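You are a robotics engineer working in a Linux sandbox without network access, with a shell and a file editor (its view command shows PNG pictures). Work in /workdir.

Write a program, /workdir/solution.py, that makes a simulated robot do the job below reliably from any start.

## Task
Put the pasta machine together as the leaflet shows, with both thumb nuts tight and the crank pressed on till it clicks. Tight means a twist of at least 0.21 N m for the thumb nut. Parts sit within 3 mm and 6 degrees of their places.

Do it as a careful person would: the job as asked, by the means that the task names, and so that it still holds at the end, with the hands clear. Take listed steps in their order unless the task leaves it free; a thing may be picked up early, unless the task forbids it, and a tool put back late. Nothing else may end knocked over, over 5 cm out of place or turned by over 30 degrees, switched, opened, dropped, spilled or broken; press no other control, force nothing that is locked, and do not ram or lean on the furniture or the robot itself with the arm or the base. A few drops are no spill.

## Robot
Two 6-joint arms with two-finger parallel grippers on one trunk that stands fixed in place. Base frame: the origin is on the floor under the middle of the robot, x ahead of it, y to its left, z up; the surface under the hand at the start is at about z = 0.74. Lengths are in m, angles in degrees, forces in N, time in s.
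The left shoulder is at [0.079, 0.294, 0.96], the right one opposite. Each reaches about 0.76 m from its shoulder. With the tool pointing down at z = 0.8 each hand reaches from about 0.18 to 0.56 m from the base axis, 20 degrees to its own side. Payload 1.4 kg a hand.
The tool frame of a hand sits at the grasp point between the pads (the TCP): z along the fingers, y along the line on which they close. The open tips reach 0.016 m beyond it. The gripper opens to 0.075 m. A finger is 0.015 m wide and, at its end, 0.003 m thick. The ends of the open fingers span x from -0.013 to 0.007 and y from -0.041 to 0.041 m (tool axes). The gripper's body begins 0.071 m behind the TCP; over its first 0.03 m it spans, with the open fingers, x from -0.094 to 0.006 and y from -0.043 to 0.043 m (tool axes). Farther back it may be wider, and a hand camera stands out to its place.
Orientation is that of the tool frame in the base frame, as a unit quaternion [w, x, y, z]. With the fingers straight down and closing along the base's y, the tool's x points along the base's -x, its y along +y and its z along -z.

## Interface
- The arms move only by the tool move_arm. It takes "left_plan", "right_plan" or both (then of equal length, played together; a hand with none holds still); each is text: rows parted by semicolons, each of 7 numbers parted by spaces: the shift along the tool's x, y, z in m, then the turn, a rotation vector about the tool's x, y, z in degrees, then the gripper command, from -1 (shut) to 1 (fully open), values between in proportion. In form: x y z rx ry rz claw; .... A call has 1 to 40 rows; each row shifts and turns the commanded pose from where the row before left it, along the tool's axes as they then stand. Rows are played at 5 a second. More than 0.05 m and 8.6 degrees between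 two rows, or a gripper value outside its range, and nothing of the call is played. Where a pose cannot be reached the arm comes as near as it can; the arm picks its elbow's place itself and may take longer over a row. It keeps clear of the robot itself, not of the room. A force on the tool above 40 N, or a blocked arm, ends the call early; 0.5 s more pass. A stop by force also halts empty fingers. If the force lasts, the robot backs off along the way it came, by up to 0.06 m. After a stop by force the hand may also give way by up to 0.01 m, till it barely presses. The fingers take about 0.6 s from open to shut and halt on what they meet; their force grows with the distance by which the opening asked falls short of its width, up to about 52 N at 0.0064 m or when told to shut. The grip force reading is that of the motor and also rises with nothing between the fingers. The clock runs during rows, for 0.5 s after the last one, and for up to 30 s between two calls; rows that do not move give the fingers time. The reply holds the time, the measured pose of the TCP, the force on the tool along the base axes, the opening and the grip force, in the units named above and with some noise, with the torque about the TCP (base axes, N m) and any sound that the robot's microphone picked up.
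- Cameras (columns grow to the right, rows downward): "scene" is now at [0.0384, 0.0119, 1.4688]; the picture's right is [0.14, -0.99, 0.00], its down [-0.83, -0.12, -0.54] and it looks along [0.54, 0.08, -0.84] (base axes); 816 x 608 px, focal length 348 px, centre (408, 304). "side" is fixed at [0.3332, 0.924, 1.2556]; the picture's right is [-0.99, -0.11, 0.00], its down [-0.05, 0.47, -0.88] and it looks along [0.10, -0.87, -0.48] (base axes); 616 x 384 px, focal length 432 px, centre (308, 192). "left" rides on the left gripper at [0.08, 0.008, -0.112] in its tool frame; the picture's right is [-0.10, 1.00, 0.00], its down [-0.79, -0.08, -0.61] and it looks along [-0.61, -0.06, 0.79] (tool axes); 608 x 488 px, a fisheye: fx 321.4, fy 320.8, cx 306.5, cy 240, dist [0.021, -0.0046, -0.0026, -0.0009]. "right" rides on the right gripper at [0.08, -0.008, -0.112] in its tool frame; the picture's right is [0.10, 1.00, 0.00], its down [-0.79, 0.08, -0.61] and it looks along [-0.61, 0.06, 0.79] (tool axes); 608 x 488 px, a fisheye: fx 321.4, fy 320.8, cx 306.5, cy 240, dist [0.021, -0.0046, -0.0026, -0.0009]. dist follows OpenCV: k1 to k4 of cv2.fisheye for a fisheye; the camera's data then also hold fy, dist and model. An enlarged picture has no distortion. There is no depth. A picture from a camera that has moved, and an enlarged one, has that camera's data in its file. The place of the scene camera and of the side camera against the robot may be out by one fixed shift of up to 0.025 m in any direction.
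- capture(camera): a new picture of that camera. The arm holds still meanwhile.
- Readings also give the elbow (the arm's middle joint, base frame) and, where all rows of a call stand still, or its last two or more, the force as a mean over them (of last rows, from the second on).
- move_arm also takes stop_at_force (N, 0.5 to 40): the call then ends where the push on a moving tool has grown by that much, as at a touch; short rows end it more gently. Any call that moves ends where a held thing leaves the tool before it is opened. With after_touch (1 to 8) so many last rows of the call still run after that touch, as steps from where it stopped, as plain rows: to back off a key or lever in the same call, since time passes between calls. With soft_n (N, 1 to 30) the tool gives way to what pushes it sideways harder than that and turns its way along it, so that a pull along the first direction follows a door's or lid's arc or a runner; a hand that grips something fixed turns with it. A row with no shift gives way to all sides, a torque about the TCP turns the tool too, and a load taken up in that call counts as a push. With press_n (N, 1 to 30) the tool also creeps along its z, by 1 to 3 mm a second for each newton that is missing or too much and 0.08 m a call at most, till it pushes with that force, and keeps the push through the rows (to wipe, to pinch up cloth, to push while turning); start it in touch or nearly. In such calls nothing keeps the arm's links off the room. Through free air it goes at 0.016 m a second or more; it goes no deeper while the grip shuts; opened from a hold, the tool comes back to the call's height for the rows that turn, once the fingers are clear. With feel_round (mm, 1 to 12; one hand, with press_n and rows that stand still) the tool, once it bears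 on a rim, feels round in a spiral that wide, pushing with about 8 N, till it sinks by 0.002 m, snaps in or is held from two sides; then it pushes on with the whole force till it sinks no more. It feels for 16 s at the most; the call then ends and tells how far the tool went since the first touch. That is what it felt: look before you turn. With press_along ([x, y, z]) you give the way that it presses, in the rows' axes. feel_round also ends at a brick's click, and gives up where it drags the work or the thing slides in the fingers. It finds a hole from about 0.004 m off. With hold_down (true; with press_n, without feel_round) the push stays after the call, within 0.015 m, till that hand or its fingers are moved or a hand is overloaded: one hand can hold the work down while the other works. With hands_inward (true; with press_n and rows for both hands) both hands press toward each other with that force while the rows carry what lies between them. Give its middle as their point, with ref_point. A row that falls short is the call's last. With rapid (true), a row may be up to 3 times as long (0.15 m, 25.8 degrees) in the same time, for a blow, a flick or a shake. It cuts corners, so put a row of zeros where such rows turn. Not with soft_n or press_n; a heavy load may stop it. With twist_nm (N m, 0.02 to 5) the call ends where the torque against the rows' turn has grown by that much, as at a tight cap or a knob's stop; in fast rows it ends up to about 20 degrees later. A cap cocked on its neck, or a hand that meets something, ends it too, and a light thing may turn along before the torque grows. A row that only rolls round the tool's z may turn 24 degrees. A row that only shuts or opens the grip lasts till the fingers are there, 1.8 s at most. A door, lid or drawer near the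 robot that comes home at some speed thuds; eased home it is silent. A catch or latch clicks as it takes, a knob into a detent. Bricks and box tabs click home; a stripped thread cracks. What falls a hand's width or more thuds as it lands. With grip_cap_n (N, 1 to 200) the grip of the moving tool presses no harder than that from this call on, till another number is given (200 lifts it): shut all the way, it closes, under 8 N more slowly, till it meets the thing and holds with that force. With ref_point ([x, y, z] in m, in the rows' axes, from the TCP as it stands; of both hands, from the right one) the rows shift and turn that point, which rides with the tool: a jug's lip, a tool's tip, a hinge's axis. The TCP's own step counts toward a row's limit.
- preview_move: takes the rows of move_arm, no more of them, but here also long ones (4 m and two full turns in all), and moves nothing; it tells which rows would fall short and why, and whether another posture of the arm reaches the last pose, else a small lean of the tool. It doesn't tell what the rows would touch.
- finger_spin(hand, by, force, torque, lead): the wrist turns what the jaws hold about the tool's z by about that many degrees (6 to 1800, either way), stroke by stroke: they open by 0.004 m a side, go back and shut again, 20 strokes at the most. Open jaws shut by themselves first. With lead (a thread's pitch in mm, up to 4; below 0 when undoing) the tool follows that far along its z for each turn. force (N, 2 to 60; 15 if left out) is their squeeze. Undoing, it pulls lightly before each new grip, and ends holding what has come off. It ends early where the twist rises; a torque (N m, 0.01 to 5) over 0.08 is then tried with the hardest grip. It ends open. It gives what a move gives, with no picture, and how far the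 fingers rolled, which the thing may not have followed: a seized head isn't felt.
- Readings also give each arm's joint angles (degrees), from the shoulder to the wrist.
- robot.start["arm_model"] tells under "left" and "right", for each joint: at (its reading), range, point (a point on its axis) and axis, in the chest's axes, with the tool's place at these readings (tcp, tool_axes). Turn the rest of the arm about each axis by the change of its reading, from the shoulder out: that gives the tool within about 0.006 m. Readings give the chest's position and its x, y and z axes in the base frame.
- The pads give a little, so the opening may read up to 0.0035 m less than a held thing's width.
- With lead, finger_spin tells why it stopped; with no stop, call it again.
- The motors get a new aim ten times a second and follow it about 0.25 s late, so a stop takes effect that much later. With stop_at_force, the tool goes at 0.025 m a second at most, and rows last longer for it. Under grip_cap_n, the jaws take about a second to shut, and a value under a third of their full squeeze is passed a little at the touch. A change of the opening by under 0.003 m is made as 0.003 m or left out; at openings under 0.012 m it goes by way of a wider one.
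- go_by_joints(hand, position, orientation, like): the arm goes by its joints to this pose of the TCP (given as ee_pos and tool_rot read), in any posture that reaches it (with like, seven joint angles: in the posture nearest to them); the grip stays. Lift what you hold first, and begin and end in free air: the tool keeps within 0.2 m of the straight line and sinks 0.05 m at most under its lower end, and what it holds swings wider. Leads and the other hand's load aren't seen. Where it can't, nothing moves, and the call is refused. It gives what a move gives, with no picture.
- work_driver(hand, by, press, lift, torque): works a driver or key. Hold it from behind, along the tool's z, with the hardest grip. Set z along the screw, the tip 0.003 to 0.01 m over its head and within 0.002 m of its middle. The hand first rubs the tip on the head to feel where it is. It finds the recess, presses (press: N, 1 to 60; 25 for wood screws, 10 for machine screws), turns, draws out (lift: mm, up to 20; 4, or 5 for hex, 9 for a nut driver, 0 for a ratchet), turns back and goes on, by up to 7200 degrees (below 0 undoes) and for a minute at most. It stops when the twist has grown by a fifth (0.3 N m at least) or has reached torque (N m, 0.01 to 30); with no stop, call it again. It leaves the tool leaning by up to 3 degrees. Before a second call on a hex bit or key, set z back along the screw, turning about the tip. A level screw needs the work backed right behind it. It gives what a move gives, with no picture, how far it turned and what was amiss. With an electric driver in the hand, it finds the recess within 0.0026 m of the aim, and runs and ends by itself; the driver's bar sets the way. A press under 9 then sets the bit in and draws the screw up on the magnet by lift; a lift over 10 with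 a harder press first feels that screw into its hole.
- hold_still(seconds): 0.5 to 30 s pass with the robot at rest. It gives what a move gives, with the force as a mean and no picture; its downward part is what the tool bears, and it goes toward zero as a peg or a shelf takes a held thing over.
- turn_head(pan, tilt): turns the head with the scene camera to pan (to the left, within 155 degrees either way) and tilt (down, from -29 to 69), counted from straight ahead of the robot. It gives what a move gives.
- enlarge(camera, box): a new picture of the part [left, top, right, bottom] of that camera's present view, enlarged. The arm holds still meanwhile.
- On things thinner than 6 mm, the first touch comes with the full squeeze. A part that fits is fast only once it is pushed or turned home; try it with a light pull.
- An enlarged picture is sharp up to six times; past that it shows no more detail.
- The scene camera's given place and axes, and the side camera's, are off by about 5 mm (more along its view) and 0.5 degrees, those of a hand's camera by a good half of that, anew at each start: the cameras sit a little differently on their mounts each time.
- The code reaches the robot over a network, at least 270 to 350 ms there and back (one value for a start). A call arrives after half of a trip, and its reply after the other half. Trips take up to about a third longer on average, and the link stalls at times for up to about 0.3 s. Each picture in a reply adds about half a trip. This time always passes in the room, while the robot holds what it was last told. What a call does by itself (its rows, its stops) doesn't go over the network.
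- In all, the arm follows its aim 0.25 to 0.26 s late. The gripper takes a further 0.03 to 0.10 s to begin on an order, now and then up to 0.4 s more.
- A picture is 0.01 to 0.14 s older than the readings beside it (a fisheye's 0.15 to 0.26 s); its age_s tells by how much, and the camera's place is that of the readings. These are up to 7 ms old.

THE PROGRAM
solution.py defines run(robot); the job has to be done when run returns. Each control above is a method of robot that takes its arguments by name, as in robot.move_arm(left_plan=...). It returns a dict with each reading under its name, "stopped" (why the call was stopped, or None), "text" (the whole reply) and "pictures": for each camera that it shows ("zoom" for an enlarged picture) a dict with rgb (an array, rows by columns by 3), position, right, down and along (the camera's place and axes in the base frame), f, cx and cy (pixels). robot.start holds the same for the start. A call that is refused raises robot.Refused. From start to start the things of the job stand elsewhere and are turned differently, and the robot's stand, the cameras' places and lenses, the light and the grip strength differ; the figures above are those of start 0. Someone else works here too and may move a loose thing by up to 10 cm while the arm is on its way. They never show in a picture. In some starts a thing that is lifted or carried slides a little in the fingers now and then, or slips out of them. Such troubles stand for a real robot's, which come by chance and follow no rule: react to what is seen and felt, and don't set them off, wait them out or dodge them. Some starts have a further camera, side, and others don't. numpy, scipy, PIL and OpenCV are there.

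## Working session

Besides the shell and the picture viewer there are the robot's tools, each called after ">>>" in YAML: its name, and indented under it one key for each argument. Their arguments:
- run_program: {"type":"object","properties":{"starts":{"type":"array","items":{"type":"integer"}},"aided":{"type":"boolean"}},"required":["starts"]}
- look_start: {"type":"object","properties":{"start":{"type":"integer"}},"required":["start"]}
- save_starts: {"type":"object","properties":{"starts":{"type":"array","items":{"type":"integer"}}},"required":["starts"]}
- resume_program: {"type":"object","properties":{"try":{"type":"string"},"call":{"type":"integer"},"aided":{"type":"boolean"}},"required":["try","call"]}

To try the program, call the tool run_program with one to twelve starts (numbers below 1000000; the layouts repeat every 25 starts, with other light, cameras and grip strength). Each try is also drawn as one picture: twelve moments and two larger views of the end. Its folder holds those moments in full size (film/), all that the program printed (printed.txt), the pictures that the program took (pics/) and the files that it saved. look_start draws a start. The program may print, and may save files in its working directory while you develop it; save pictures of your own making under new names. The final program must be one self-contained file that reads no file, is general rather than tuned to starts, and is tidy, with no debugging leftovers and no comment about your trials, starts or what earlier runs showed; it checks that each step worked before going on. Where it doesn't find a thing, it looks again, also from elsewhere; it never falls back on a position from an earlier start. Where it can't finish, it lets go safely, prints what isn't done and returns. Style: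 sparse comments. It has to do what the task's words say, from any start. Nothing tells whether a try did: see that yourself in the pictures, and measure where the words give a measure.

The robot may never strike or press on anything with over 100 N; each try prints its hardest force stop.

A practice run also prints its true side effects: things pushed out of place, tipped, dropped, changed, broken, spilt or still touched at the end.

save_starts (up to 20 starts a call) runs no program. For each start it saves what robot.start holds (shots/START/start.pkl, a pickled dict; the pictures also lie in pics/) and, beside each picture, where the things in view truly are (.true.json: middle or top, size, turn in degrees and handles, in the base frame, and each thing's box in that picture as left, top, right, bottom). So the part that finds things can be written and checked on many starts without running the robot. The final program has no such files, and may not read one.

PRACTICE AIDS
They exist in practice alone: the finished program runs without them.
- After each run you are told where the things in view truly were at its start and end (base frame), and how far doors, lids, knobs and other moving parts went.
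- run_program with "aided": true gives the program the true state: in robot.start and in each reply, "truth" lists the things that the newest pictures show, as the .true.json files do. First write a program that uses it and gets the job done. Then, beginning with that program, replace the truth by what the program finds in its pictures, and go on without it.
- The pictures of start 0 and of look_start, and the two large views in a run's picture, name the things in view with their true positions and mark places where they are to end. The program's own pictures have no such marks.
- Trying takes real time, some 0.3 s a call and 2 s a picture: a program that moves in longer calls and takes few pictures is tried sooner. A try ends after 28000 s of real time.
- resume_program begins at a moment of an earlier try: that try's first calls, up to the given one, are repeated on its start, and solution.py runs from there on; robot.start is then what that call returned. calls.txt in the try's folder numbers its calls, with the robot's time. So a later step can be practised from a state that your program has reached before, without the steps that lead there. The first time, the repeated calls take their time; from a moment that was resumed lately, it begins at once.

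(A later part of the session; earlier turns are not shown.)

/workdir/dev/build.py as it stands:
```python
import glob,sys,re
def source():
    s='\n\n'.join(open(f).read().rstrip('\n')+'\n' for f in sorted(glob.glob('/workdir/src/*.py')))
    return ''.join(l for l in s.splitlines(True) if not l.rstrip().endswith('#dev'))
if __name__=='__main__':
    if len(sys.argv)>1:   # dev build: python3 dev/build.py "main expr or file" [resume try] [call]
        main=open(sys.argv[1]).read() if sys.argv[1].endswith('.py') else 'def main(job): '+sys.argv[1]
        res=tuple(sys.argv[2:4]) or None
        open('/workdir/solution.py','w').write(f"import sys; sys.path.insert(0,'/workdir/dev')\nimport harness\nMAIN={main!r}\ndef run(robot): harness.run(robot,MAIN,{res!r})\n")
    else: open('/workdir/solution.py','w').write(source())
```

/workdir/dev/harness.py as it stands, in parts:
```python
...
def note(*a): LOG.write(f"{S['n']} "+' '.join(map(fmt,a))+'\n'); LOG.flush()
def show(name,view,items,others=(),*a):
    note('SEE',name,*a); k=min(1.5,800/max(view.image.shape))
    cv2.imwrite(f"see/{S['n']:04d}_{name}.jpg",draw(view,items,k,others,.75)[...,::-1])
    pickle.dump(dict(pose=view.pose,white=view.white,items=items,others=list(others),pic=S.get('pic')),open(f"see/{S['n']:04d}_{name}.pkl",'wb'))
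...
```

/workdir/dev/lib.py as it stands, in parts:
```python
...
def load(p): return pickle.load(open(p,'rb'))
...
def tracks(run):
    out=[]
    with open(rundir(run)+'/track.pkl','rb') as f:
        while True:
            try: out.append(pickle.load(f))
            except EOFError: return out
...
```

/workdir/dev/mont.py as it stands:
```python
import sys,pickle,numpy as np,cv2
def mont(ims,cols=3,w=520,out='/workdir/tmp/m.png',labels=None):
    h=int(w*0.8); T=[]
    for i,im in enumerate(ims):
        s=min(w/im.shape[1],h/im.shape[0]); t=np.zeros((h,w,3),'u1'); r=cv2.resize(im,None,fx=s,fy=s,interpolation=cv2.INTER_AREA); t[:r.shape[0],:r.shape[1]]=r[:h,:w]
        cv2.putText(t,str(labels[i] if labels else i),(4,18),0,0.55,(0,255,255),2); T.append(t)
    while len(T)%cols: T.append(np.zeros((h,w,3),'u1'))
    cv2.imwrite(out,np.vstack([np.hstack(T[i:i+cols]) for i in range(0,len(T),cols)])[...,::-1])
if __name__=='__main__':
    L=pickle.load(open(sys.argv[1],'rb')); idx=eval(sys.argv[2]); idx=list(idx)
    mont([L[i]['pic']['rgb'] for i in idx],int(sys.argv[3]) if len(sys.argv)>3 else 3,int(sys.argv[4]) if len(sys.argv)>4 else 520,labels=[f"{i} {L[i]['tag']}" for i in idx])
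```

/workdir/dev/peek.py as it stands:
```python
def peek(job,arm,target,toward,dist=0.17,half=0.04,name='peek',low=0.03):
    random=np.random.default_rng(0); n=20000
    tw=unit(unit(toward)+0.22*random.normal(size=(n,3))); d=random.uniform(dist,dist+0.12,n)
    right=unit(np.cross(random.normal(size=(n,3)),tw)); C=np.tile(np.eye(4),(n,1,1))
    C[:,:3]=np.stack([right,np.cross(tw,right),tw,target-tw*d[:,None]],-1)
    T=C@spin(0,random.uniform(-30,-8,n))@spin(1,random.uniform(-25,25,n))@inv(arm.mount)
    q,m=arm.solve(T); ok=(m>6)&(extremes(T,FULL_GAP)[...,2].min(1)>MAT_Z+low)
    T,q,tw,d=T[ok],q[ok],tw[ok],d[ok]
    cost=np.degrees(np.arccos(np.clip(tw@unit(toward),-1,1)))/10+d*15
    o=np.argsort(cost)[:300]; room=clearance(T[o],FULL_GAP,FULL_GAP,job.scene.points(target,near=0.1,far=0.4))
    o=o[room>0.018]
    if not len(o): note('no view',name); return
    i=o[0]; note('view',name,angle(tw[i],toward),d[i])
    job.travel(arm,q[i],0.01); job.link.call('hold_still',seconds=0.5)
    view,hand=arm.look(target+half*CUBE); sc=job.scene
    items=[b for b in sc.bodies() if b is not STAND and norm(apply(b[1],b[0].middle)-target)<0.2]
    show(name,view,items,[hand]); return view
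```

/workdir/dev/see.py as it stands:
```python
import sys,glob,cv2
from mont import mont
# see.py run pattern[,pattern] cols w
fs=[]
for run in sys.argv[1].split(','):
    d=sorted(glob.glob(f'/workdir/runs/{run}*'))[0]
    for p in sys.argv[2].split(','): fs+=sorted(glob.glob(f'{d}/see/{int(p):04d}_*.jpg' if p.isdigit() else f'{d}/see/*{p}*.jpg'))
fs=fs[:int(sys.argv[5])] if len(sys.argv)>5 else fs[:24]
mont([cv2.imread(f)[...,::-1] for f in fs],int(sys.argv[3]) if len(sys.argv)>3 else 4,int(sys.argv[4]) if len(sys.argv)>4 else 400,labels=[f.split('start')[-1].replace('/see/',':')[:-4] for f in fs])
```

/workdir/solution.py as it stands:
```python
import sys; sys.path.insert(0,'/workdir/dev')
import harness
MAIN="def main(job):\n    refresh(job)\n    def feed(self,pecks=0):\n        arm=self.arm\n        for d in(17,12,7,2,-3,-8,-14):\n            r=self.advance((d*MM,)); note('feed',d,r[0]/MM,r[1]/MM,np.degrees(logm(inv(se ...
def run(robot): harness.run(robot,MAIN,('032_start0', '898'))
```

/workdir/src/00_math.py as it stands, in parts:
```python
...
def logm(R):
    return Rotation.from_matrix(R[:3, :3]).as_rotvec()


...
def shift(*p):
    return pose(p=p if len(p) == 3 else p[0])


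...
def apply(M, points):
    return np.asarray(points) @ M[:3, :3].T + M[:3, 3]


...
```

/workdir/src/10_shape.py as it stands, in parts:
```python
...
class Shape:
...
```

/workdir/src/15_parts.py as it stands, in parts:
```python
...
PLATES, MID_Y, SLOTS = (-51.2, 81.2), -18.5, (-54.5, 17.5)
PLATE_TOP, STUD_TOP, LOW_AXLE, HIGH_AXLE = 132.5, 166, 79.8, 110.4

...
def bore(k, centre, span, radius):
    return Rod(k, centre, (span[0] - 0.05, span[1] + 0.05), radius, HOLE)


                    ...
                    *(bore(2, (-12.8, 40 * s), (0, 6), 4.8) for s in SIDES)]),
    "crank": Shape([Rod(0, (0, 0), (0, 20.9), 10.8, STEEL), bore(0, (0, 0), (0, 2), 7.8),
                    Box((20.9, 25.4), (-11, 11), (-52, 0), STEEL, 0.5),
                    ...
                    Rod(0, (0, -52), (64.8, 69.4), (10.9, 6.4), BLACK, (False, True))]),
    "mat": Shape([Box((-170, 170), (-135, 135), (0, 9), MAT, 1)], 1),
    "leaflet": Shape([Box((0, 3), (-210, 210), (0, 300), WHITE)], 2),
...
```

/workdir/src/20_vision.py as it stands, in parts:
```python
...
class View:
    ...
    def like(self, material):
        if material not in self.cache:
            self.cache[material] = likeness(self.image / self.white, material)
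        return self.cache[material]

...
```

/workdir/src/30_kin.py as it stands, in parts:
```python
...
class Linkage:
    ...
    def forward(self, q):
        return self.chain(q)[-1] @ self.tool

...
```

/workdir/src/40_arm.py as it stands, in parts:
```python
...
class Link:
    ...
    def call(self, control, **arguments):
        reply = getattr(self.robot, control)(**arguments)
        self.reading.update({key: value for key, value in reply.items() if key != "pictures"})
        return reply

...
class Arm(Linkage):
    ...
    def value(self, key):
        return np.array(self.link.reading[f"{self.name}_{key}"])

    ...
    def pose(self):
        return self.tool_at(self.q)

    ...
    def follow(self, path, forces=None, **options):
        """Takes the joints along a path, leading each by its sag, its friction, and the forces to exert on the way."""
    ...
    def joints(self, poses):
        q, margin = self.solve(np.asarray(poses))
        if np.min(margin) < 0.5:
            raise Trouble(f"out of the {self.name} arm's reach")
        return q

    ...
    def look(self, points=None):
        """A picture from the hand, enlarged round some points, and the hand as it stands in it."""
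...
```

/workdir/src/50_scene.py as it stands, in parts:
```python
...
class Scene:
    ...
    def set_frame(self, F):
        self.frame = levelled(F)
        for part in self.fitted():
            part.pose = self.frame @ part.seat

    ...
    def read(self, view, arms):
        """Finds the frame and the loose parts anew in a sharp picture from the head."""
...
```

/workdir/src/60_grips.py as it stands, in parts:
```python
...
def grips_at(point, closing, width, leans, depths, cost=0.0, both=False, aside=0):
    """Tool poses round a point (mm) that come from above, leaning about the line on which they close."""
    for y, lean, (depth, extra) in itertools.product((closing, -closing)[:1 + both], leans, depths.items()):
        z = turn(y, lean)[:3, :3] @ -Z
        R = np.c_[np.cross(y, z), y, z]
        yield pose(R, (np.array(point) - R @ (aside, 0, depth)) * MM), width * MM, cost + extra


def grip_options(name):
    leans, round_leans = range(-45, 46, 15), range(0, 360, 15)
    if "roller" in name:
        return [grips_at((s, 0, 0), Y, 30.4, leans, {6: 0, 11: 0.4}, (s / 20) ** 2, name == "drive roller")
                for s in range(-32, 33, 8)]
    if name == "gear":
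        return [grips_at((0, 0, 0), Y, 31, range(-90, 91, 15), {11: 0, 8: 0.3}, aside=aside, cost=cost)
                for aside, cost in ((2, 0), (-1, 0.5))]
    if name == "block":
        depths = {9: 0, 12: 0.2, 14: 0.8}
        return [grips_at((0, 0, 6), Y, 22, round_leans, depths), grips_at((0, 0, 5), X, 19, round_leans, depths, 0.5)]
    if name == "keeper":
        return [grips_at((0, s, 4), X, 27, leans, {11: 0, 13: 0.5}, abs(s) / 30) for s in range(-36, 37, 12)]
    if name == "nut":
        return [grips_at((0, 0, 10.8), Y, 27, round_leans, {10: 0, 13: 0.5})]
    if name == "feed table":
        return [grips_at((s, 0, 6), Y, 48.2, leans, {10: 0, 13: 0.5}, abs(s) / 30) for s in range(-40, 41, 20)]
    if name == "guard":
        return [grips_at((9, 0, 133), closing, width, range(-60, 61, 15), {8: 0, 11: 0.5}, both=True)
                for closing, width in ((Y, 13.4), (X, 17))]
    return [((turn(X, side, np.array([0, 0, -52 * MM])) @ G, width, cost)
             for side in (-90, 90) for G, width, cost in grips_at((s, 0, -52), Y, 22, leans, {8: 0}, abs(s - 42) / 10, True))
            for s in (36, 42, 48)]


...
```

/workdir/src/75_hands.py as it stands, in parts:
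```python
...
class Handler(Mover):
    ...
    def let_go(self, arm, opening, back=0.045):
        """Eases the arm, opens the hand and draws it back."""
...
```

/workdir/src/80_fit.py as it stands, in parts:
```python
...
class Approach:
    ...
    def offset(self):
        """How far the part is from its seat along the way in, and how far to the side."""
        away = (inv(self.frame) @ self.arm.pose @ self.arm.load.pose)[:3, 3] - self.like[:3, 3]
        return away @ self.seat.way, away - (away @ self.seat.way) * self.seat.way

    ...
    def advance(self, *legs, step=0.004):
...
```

View /workdir/tmp/m.png

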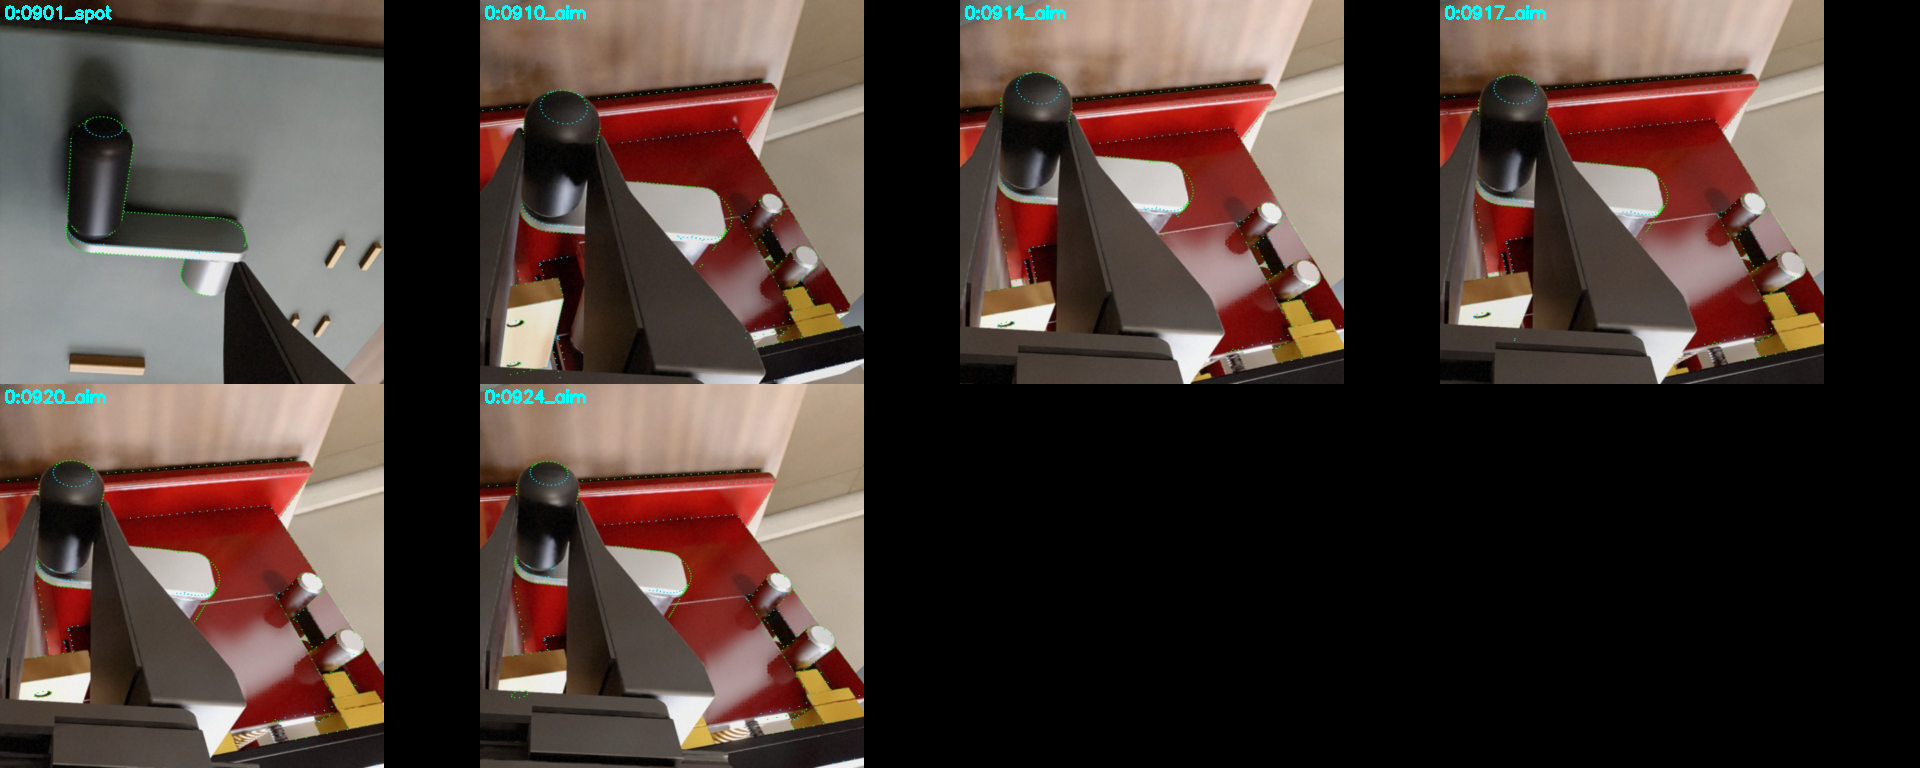

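```bash
cd /workdir; python3 - <<'EOF'
s=open('src/15_parts.py').read()
a=s.index('    "crank": Shape'); b=s.index('    "mat": Shape')
s=s[:a]+'''    "crank": Shape([Rod(0, (0, 0), (0, 20.2), 10.4, STEEL), bore(0, (0, 0), (0, 2), 7.6),
                    Box((20.2, 24.6), (-10.6, 10.6), (-THROW, 0), STEEL, 0.5),
                    *(Rod(0, (0, z), (20.2, 24.6), 10.6, STEEL) for z in (0, -THROW)),
                    Rod(0, (0, -THROW), (24.6, 29.3), (7.5, 10.5), BLACK, (False, False)),
                    Rod(0, (0, -THROW), (29.3, 62.8), 10.5, BLACK, (False, False)),
                    Rod(0, (0, -THROW), (62.8, 67.3), (10.5, 6.2), BLACK, (False, True))]),
'''+s[b:]
s=s.replace("PLATE_TOP, STUD_TOP, LOW_AXLE, HIGH_AXLE = 132.5, 166, 79.8, 110.4","PLATE_TOP, STUD_TOP, LOW_AXLE, HIGH_AXLE, THROW = 132.5, 166, 79.8, 110.4, 50.2")
open('src/15_parts.py','w').write(s)
s=open('src/60_grips.py').read(); s=s.replace('-52 * MM','-THROW * MM').replace('grips_at((s, 0, -52), Y, 22,','grips_at((s, 0, -THROW), Y, 21,'); open('src/60_grips.py','w').write(s)
EOF
grep -n "def deflection" -A12 src/30_kin.py
cat > dev/m3.py <<'EOF'
def main(job):
    a=approach; arm=a.arm; F=a.frame
    arm.load=Load(arm.load.part,arm.load.pose@shift(0,0,-1.8*MM),arm.load.width); a.tool=a.like@inv(arm.load.pose)
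    a.advance((6*MM,)); a.look(); q=arm.joints(a.aim(a.offset()[0]-2*MM))
    for f in(4,8,12,16,20,24,28):
        st=arm.follow([q]*3,[[(-f*F[:3,0],arm.load.pose[:3,3])]]*3)
        note('push',f,st,a.offset()[0]/MM,a.offset()[1]/MM,np.degrees(logm(inv(F)@arm.pose@arm.load.pose@inv(a.place))),arm.value('ft_force')@F[:3,:3],arm.opening/MM,[l for l in S['r']['text'].split('\n') if 'sound' in l or 'click' in l])
        if a.offset()[0]<-0.012: break
    a.look()
    arm.follow([arm.q]*2); a.look(); note(a.offset()[0]/MM)
EOF
python3 dev/build.py dev/m3.py 033_start0 924
```

```text
42:    def deflection(self, q, force, point):
43-        """How far the joints' commands must lead for the hand to exert a force at a point (tool axes)."""
44-        frames = self.chain(q)
45-        place = apply(frames[-1] @ self.tool, point)
46-        return np.array([M[:3, k] @ np.cross(place - M[:3, 3], force) for M, k in zip(frames, self.AXES)]) / self.STIFFNESS
47-
48-    def inverse(self, T):
49-        """Joint angles for tool poses, and how many degrees they keep from the joints' ends."""
50-        wrist = T[..., :3, 3] - T[..., :3, :3] @ self.TCP - self.base
51-        swung = np.degrees(np.arctan2(wrist[..., 1], wrist[..., 0]))
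52-        R = spin(2, -swung)[..., :3, :3] @ T[..., :3, :3]
53-        y, z = R[..., 1], R[..., 2]
54-        pitch = np.arctan2(-z[..., 2], z[..., 0])
```

>>> resume_program:
  try: "033_start0"
  call: 924

```text
start 0: the program ran to its end; ended at 1763 s after 12 calls; force stops 0; side effects: pm crank is still touched; picture: runs/034_start0/film.png
truly, at the start (base frame, m): pasta machine frame middle [0.523, 0.063, 0.823], turned -84.0 degrees; drive roller middle [0.452, 0.382, 0.769], turned 1.0 degrees; smooth roller middle [0.514, 0.39, 0.769], turned 1.0 degrees; grooved roller middle [0.576, 0.391, 0.769], turned 1.0 degrees; grooved roller middle [0.638, 0.392, 0.769], turned 1.0 degrees; gear middle [0.372, 0.493, 0.764], turned 1.0 degrees; gear middle [0.373, 0.441, 0.764], turned 1.0 degrees; gear middle [0.374, 0.389, 0.764], turned 1.0 degrees; gear middle [0.375, 0.337, 0.764], turned 1.0 degrees; bearing block middle [0.562, -0.267, 0.763], turned -104.0 degrees; bearing block middle [0.412, -0.158, 0.763], turned 140.0 degrees; bearing block middle [0.34, -0.199, 0.763], turned 123.0 degrees; bearing block middle [0.35, -0.097, 0.754], turned 16.0 degrees; keeper bar middle [0.611, -0.121, 0.756], turned -117.0 degrees; keeper bar middle [0.674, -0.321, 0.756], turned 156.0 degrees; feed table middle [0.482, -0.18, 0.763], turned -90.0 degrees
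truly, at the end (base frame, m): pasta machine frame middle [0.437, 0.095, 0.823], turned -102.0 degrees; drive roller middle [0.45, 0.071, 0.82], turned -12.0 degrees; smooth roller middle [0.451, 0.077, 0.851], turned 168.0 degrees; grooved roller middle [0.381, 0.09, 0.82], turned -12.0 degrees; grooved roller middle [0.38, 0.091, 0.851], turned -12.0 degrees; gear middle [0.396, 0.169, 0.85], turned -12.0 degrees; bearing block middle [0.465, 0.142, 0.872], turned -102.0 degrees; bearing block middle [0.367, 0.027, 0.872], turned 78.0 degrees; bearing block middle [0.438, 0.013, 0.872], turned 78.0 degrees; bearing block middle [0.394, 0.156, 0.872], turned -102.0 degrees; keeper bar middle [0.403, 0.02, 0.889], turned -102.0 degrees; keeper bar middle [0.43, 0.149, 0.889], turned 78.0 degrees; feed table middle [0.51, 0.064, 0.829], turned -102.0 degrees; gear guard middle [0.438, 0.187, 0.824], turned -102.0 degrees; thumb nut middle [0.429, 0.149, 0.904], turned -93.0 degrees; thumb nut middle [0.403, 0.019, 0.904], turned 179.0 degrees
```

```bash
cd /workdir; cat runs/034*/log.txt | cut -c1-200; cat runs/034*/raw.txt | cut -c1-230
```

```text
926 SEE held crank 0.45 [3.31 0.06 -3.18] [-0.24 -1.89 -0.41]
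926 SEE aim 0.40 [-0.32 -0.82 -0.31] [0.05 -0.02 0.26]
927 push 4 None 9.12 [0.00 1.18 4.21] [0.21 1.15 0.77] [8.21 -1.25 2.87] 20.60 ()
928 push 8 None 6.75 [0.00 1.69 4.36] [0.72 1.42 0.93] [6.94 3.37 2.05] 20.60 ()
929 push 12 None 5.08 [0.00 1.80 4.04] [0.79 1.61 0.51] [12.85 1.17 0.50] 20.70 ()
930 push 16 None 2.60 [0.00 2.70 3.96] [0.85 1.68 -0.30] [16.76 -0.56 -0.27] 20.90 ()
931 push 20 None -0.39 [0.00 3.79 4.31] [0.89 2.27 -0.77] [16.28 2.64 0.53] 21.10 ()
932 push 24 stopped in row 3 (right hand): the arm was blocked; the commanded pose is now the measured one 9.61 [0.00 0.81 0.99] [1.32 -0.15 1.53] [-0.17 -1.19 -2.50] 20.60 ()
933 push 28 stopped in row 7 (right hand): the arm was blocked; the commanded pose is now the measured one -19.81 [0.00 14.71 4.43] [3.16 6.78 -0.77] [-2.09 3.78 0.98] 21.80 ()
934 SEE held crank 0.44 [3.69 0.18 0.18] [-5.58 6.78 -2.59]
934 SEE aim 0.05146 [-0.07 -0.18 0.33] [-0.06 0.07 -0.15]
936 SEE held crank 0.44 [-0.00 0.14 0.02] [-0.65 -0.04 -0.38]
936 SEE aim 0.0533 [-0.27 -0.27 0.16] [-0.04 0.09 -0.20]
936 -15.16
936 MARK end t=1762 real=198 cpu=15
936 mem 186
925 move_arm {'right_plan': 1} | time=1738.3 right joints allow a turn about the tool's z of=[160.0, -70.0]
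926 enlarge {'camera': 1, 'box': [259, 139, 519, 385]} | 1.90 times; it has an f, cx and cy of its own=
927 move_arm {'right_plan': 3} | time=1744.7 left_mean force=[-0.12, 0.32, 0.12] right_mean force=[-1.0, -6.21, 1.5] right joints allow a turn about the tool's z of=[160.0, -70.0]
928 move_arm {'right_plan': 3} | time=1746.2 left_mean force=[0.2, 0.16, 0.34] right_mean force=[0.31, -8.04, 0.8] right joints allow a turn about the tool's z of=[160.0, -80.0]
929 move_arm {'right_plan': 3} | time=1747.8 left_mean force=[0.24, 0.36, 0.08] right_mean force=[-1.9, -12.23, 0.77] right joints allow a turn about the tool's z of=[160.0, -80.0]
930 move_arm {'right_plan': 3} | time=1749.3 left_mean force=[0.26, 0.16, -0.33] right_mean force=[-8.28, -17.89, -0.05] right joints allow a turn about the tool's z of=[160.0, -80.0]
931 move_arm {'right_plan': 3} | time=1750.8 left_mean force=[-0.05, 0.49, -0.01] right_mean force=[-3.32, -16.76, -0.05] right joints allow a turn about the tool's z of=[160.0, -80.0] heard=snap
932 move_arm {'right_plan': 3} | stopped=stopped in row 3 (right hand): the arm was blocked; the commanded pose is now the measured one time=1752.8 left_mean force=[-0.14, 0.15, -0.29] right_mean force=[-7.28, -22.38, -0.53] right
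933 move_arm {'right_plan': 7} | stopped=stopped in row 7 (right hand): the arm was blocked; the commanded pose is now the measured one time=1755.7 left_mean force=[-0.15, 0.14, -0.17] right_mean force=[-9.79, -22.53, -1.22] right
934 enlarge {'camera': 1, 'box': [258, 135, 553, 380]} | 1.58 times; it has an f, cx and cy of its own=
935 move_arm {'right_plan': 2} | time=1761.8 right joints allow a turn about the tool's z of=[160.0, -80.0] stops so far=2
936 enlarge {'camera': 1, 'box': [250, 128, 537, 380]} | 1.68 times; it has an f, cx and cy of its own=
```

```bash
cd /workdir/dev; cat > /tmp/a.py <<'EOF'
from lib import *
job,k=load('../runs/033_start0/ck/924.pkl'); a=job.arms[1]
for t in tracks('034'):
    print(t['n'],np.round(t['cmd']-t['read'],1),[round(x,3) for x in gap(a.forward(t['cmd']),a.forward(t['read']))],t['w'][:3])
print(a.q)
for r in('020',):
  best=sorted(tracks(r),key=lambda t:-gap(a.forward(t['cmd']),a.forward(t['read']))[0])[:3]
  for t in best: print(t['n'],np.round(t['cmd']-t['read'],1),gap(a.forward(t['cmd']),a.forward(t['read'])))
EOF
PYTHONPATH=$PYTHONPATH:. python3 /tmp/a.py; grep -E "^93[23]" ../runs/034*/raw.txt | cut -c1-700; tail -5 ../runs/034*/calls.txt | cut -c1-300
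```

```text
925 [ 1.2  1.1 -1.7  0.2  0.3  2.2] [0.012, np.float64(0.997)] [ 5.   1.1 -0.5]
927 [ 2.1  1.2 -2.3 -3.3  2.1  3.1] [0.032, np.float64(4.424)] [-3.4 -7.6  2.8]
928 [ 2.6  1.  -2.9 -6.6  5.   4.2] [0.054, np.float64(9.196)] [ 1.4 -7.6  2. ]
929 [ 3.3  0.8 -3.7 -9.9  7.7  4.9] [0.077, np.float64(14.104)] [ -2.3 -12.7   0.4]
930 [  4.    0.3  -4.  -13.5  10.5   5.2] [0.1, np.float64(19.159)] [ -5.  -16.   -0.4]
931 [  4.2  -0.   -4.5 -16.8  12.9   5.5] [0.119, np.float64(23.761)] [ -1.8 -16.4   0.4]
932 [  4.6  -0.4  -5.  -22.2  17.7   8.8] [0.152, np.float64(31.105)] [-1.1  0.5 -2.5]
933 [  5.7  -1.   -5.  -19.6  17.1   7.9] [0.153, np.float64(29.42)] [4.2 1.  1. ]
935 [ 1.   0.5 -1.1 -0.2  0.   0.9] [0.01, np.float64(0.614)] [-0.1 -2.2 -0.2]
[ 27.1713  54.4207 -29.6659  66.1329  13.7971 -43.5052]
72 [-0.9 -4.4 -2.9 -2.9 -6.3  2.8] (0.0714869034032546, np.float64(13.503916641591845))
88 [ -0.3  -2.9   0.9  10.3  -3.7 -10.2] (0.04420156073148748, np.float64(12.241289019875087))
87 [ 0.4 -3.2  1.1 10.6  2.7 -8.3] (0.043734568124870886, np.float64(10.95122118754745))
932 move_arm {'right_plan': 3} | stopped=stopped in row 3 (right hand): the arm was blocked; the commanded pose is now the measured one time=1752.8 left_mean force=[-0.14, 0.15, -0.29] right_mean force=[-7.28, -22.38, -0.53] right joints allow a turn about the tool's z of=[160.0, -70.0] stops so far=1 stopped in row 3 (right hand)=the arm was blocked; the commanded pose is now the measured one
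933 move_arm {'right_plan': 7} | stopped=stopped in row 7 (right hand): the arm was blocked; the commanded pose is now the measured one time=1755.7 left_mean force=[-0.15, 0.14, -0.17] right_mean force=[-9.79, -22.53, -1.22] right joints allow a turn about the tool's z of=[160.0, -80.0] stops so far=2 stopped in row 7 (right hand)=the arm was blocked; the commanded pose is now the measured one
932 1752.8 s move_arm
933 1755.7 s move_arm
934 1756.2 s enlarge
935 1761.8 s move_arm
936 1762.4 s enlarge
```

```bash
cd /workdir; cat > dev/m3.py <<'EOF'
exec(open('/workdir/dev/peek.py').read(),globals())
SNAP=True
def main(job):
    a=approach; arm=a.arm; F=a.frame; part=arm.load.part
    q=arm.joints(a.aim(a.offset()[0]))
    for f in(8,10,12,13,14,15,16,17,18,19,20) if SNAP else ():
        st=arm.follow([q]*2,[[(-f*F[:3,0],arm.load.pose[:3,3])]]*2)
        note('push',f,st,a.offset()[0]/MM,a.offset()[1]/MM,S['r'].get('heard'),np.array(S['r']['right_mean force'] if 'right_mean force' in S['r'] else [0,0,0.])@F[:3,:3])
        if S['r'].get('heard'): break
    arm.follow([arm.q]*2)
    job.let_go(arm,0.04); job.scene.set_frame(F)
    for i in range(2):
        v,h=arm.look(apply(F,[.12,.0175,.06])+.06*CUBE); show('free',v,[part.body],[h]); job.link.call('hold_still',seconds=3)
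    for d in((-1,0,-.3),(0,.6,-1)):
        peek(job,arm,apply(F,[0.12,0.0175,0.06]),F[:3,:3]@d,dist=.2,half=0.06,name='tip')
EOF
python3 dev/build.py dev/m3.py 033_start0 924
```

```text
(no output)
```

>>> resume_program:
  try: "033_start0"
  call: 924

```text
start 0: the program ran to its end; ended at 1784 s after 29 calls; force stops 0; side effects: none; picture: runs/035_start0/film.png
truly, at the start (base frame, m): pasta machine frame middle [0.523, 0.063, 0.823], turned -84.0 degrees; drive roller middle [0.452, 0.382, 0.769], turned 1.0 degrees; smooth roller middle [0.514, 0.39, 0.769], turned 1.0 degrees; grooved roller middle [0.576, 0.391, 0.769], turned 1.0 degrees; grooved roller middle [0.638, 0.392, 0.769], turned 1.0 degrees; gear middle [0.372, 0.493, 0.764], turned 1.0 degrees; gear middle [0.373, 0.441, 0.764], turned 1.0 degrees; gear middle [0.374, 0.389, 0.764], turned 1.0 degrees; gear middle [0.375, 0.337, 0.764], turned 1.0 degrees; bearing block middle [0.562, -0.267, 0.763], turned -104.0 degrees; bearing block middle [0.412, -0.158, 0.763], turned 140.0 degrees; bearing block middle [0.34, -0.199, 0.763], turned 123.0 degrees; bearing block middle [0.35, -0.097, 0.754], turned 16.0 degrees; keeper bar middle [0.611, -0.121, 0.756], turned -117.0 degrees; keeper bar middle [0.674, -0.321, 0.756], turned 156.0 degrees; feed table middle [0.482, -0.18, 0.763], turned -90.0 degrees
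truly, at the end (base frame, m): pasta machine frame middle [0.429, 0.077, 0.823], turned -106.0 degrees; drive roller middle [0.44, 0.052, 0.82], turned 164.0 degrees; smooth roller middle [0.442, 0.058, 0.851], turned -16.0 degrees; grooved roller middle [0.373, 0.077, 0.82], turned -16.0 degrees; grooved roller middle [0.372, 0.077, 0.851], turned -16.0 degrees; bearing block middle [0.46, 0.122, 0.872], turned -106.0 degrees; bearing block middle [0.355, 0.014, 0.872], turned 74.0 degrees; bearing block middle [0.424, -0.005, 0.872], turned 74.0 degrees; bearing block middle [0.391, 0.141, 0.872], turned -106.0 degrees; keeper bar middle [0.39, 0.005, 0.889], turned -106.0 degrees; keeper bar middle [0.426, 0.131, 0.889], turned 74.0 degrees; feed table middle [0.499, 0.041, 0.829], turned -106.0 degrees; gear guard middle [0.436, 0.168, 0.824], turned -106.0 degrees; thumb nut middle [0.425, 0.131, 0.904], turned -97.0 degrees; thumb nut middle [0.389, 0.004, 0.904], turned 175.0 degrees; crank middle [0.412, -0.057, 0.794], turned -16.0 degrees
```

```bash
cd /workdir; sed -i 's/^SNAP=True/SNAP=False/' dev/m3.py; python3 dev/build.py dev/m3.py 033_start0 924
```

```text
(no output)
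```

>>> resume_program:
  try: "033_start0"
  call: 924

```text
start 0: the program ran to its end; ended at 1763 s after 13 calls; force stops 0; side effects: none; picture: runs/036_start0/film.png
truly, at the start (base frame, m): pasta machine frame middle [0.523, 0.063, 0.823], turned -84.0 degrees; drive roller middle [0.452, 0.382, 0.769], turned 1.0 degrees; smooth roller middle [0.514, 0.39, 0.769], turned 1.0 degrees; grooved roller middle [0.576, 0.391, 0.769], turned 1.0 degrees; grooved roller middle [0.638, 0.392, 0.769], turned 1.0 degrees; gear middle [0.372, 0.493, 0.764], turned 1.0 degrees; gear middle [0.373, 0.441, 0.764], turned 1.0 degrees; gear middle [0.374, 0.389, 0.764], turned 1.0 degrees; gear middle [0.375, 0.337, 0.764], turned 1.0 degrees; bearing block middle [0.562, -0.267, 0.763], turned -104.0 degrees; bearing block middle [0.412, -0.158, 0.763], turned 140.0 degrees; bearing block middle [0.34, -0.199, 0.763], turned 123.0 degrees; bearing block middle [0.35, -0.097, 0.754], turned 16.0 degrees; keeper bar middle [0.611, -0.121, 0.756], turned -117.0 degrees; keeper bar middle [0.674, -0.321, 0.756], turned 156.0 degrees; feed table middle [0.482, -0.18, 0.763], turned -90.0 degrees
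truly, at the end (base frame, m): pasta machine frame middle [0.429, 0.077, 0.823], turned -106.0 degrees; drive roller middle [0.441, 0.052, 0.82], turned 164.0 degrees; smooth roller middle [0.442, 0.058, 0.851], turned -16.0 degrees; grooved roller middle [0.373, 0.076, 0.82], turned -16.0 degrees; grooved roller middle [0.372, 0.077, 0.851], turned -16.0 degrees; gear middle [0.394, 0.154, 0.85], turned -16.0 degrees; bearing block middle [0.46, 0.122, 0.872], turned -106.0 degrees; bearing block middle [0.355, 0.014, 0.872], turned 74.0 degrees; bearing block middle [0.424, -0.005, 0.872], turned 74.0 degrees; bearing block middle [0.391, 0.141, 0.872], turned -106.0 degrees; keeper bar middle [0.39, 0.005, 0.889], turned -106.0 degrees; keeper bar middle [0.426, 0.131, 0.889], turned 74.0 degrees; feed table middle [0.499, 0.041, 0.829], turned -106.0 degrees; gear guard middle [0.436, 0.168, 0.824], turned -106.0 degrees; thumb nut middle [0.425, 0.131, 0.904], turned -97.0 degrees; thumb nut middle [0.389, 0.004, 0.904], turned 175.0 degrees
```

```bash
cd /workdir; cat runs/035*/log.txt runs/036*/log.txt | cut -c1-200; grep -h heard runs/03[56]*/raw.txt | cut -c1-20,150-260; rm -f tmp/m.png; python3 dev/see.py 035,036 free,tip 4 480
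```

```text
925 push 8 None 3.65 [0.00 -0.46 1.76] None [0.00 0.00 0.00]
926 push 10 None 2.88 [0.00 -0.13 1.59] None [0.00 0.00 0.00]
927 push 12 None 2.33 [0.00 0.07 1.63] None [0.00 0.00 0.00]
928 push 13 None 1.80 [0.00 0.43 1.86] None [0.00 0.00 0.00]
929 push 14 None 1.52 [0.00 0.51 1.93] None [0.00 0.00 0.00]
930 push 15 None 1.00 [0.00 0.72 2.00] None [0.00 0.00 0.00]
931 push 16 None 0.31 [0.00 1.14 2.16] None [0.00 0.00 0.00]
932 push 17 None -1.12 [0.00 1.87 1.80] None [0.00 0.00 0.00]
933 push 18 None -1.78 [0.00 2.31 1.61] None [0.00 0.00 0.00]
934 push 19 stopped in row 2 (right hand): the arm was blocked; the commanded pose is now the measured one 17.52 [0.00 -2.90 -3.17] None [0.00 0.00 0.00]
935 push 20 None -6.61 [0.00 3.80 0.20] snap [0.00 0.00 0.00]
940 SEE free
942 SEE free
943 view tip 1.01 0.20
948 SEE tip
948 view tip 2.50 0.20
953 SEE tip
953 MARK end t=1784 real=89 cpu=3
953 mem 190
928 SEE free
930 SEE free
931 view tip 1.68 0.20
934 SEE tip
934 view tip 2.50 0.20
937 SEE tip
937 MARK end t=1762 real=29 cpu=3
937 mem 188
935 move_arm {'right
```

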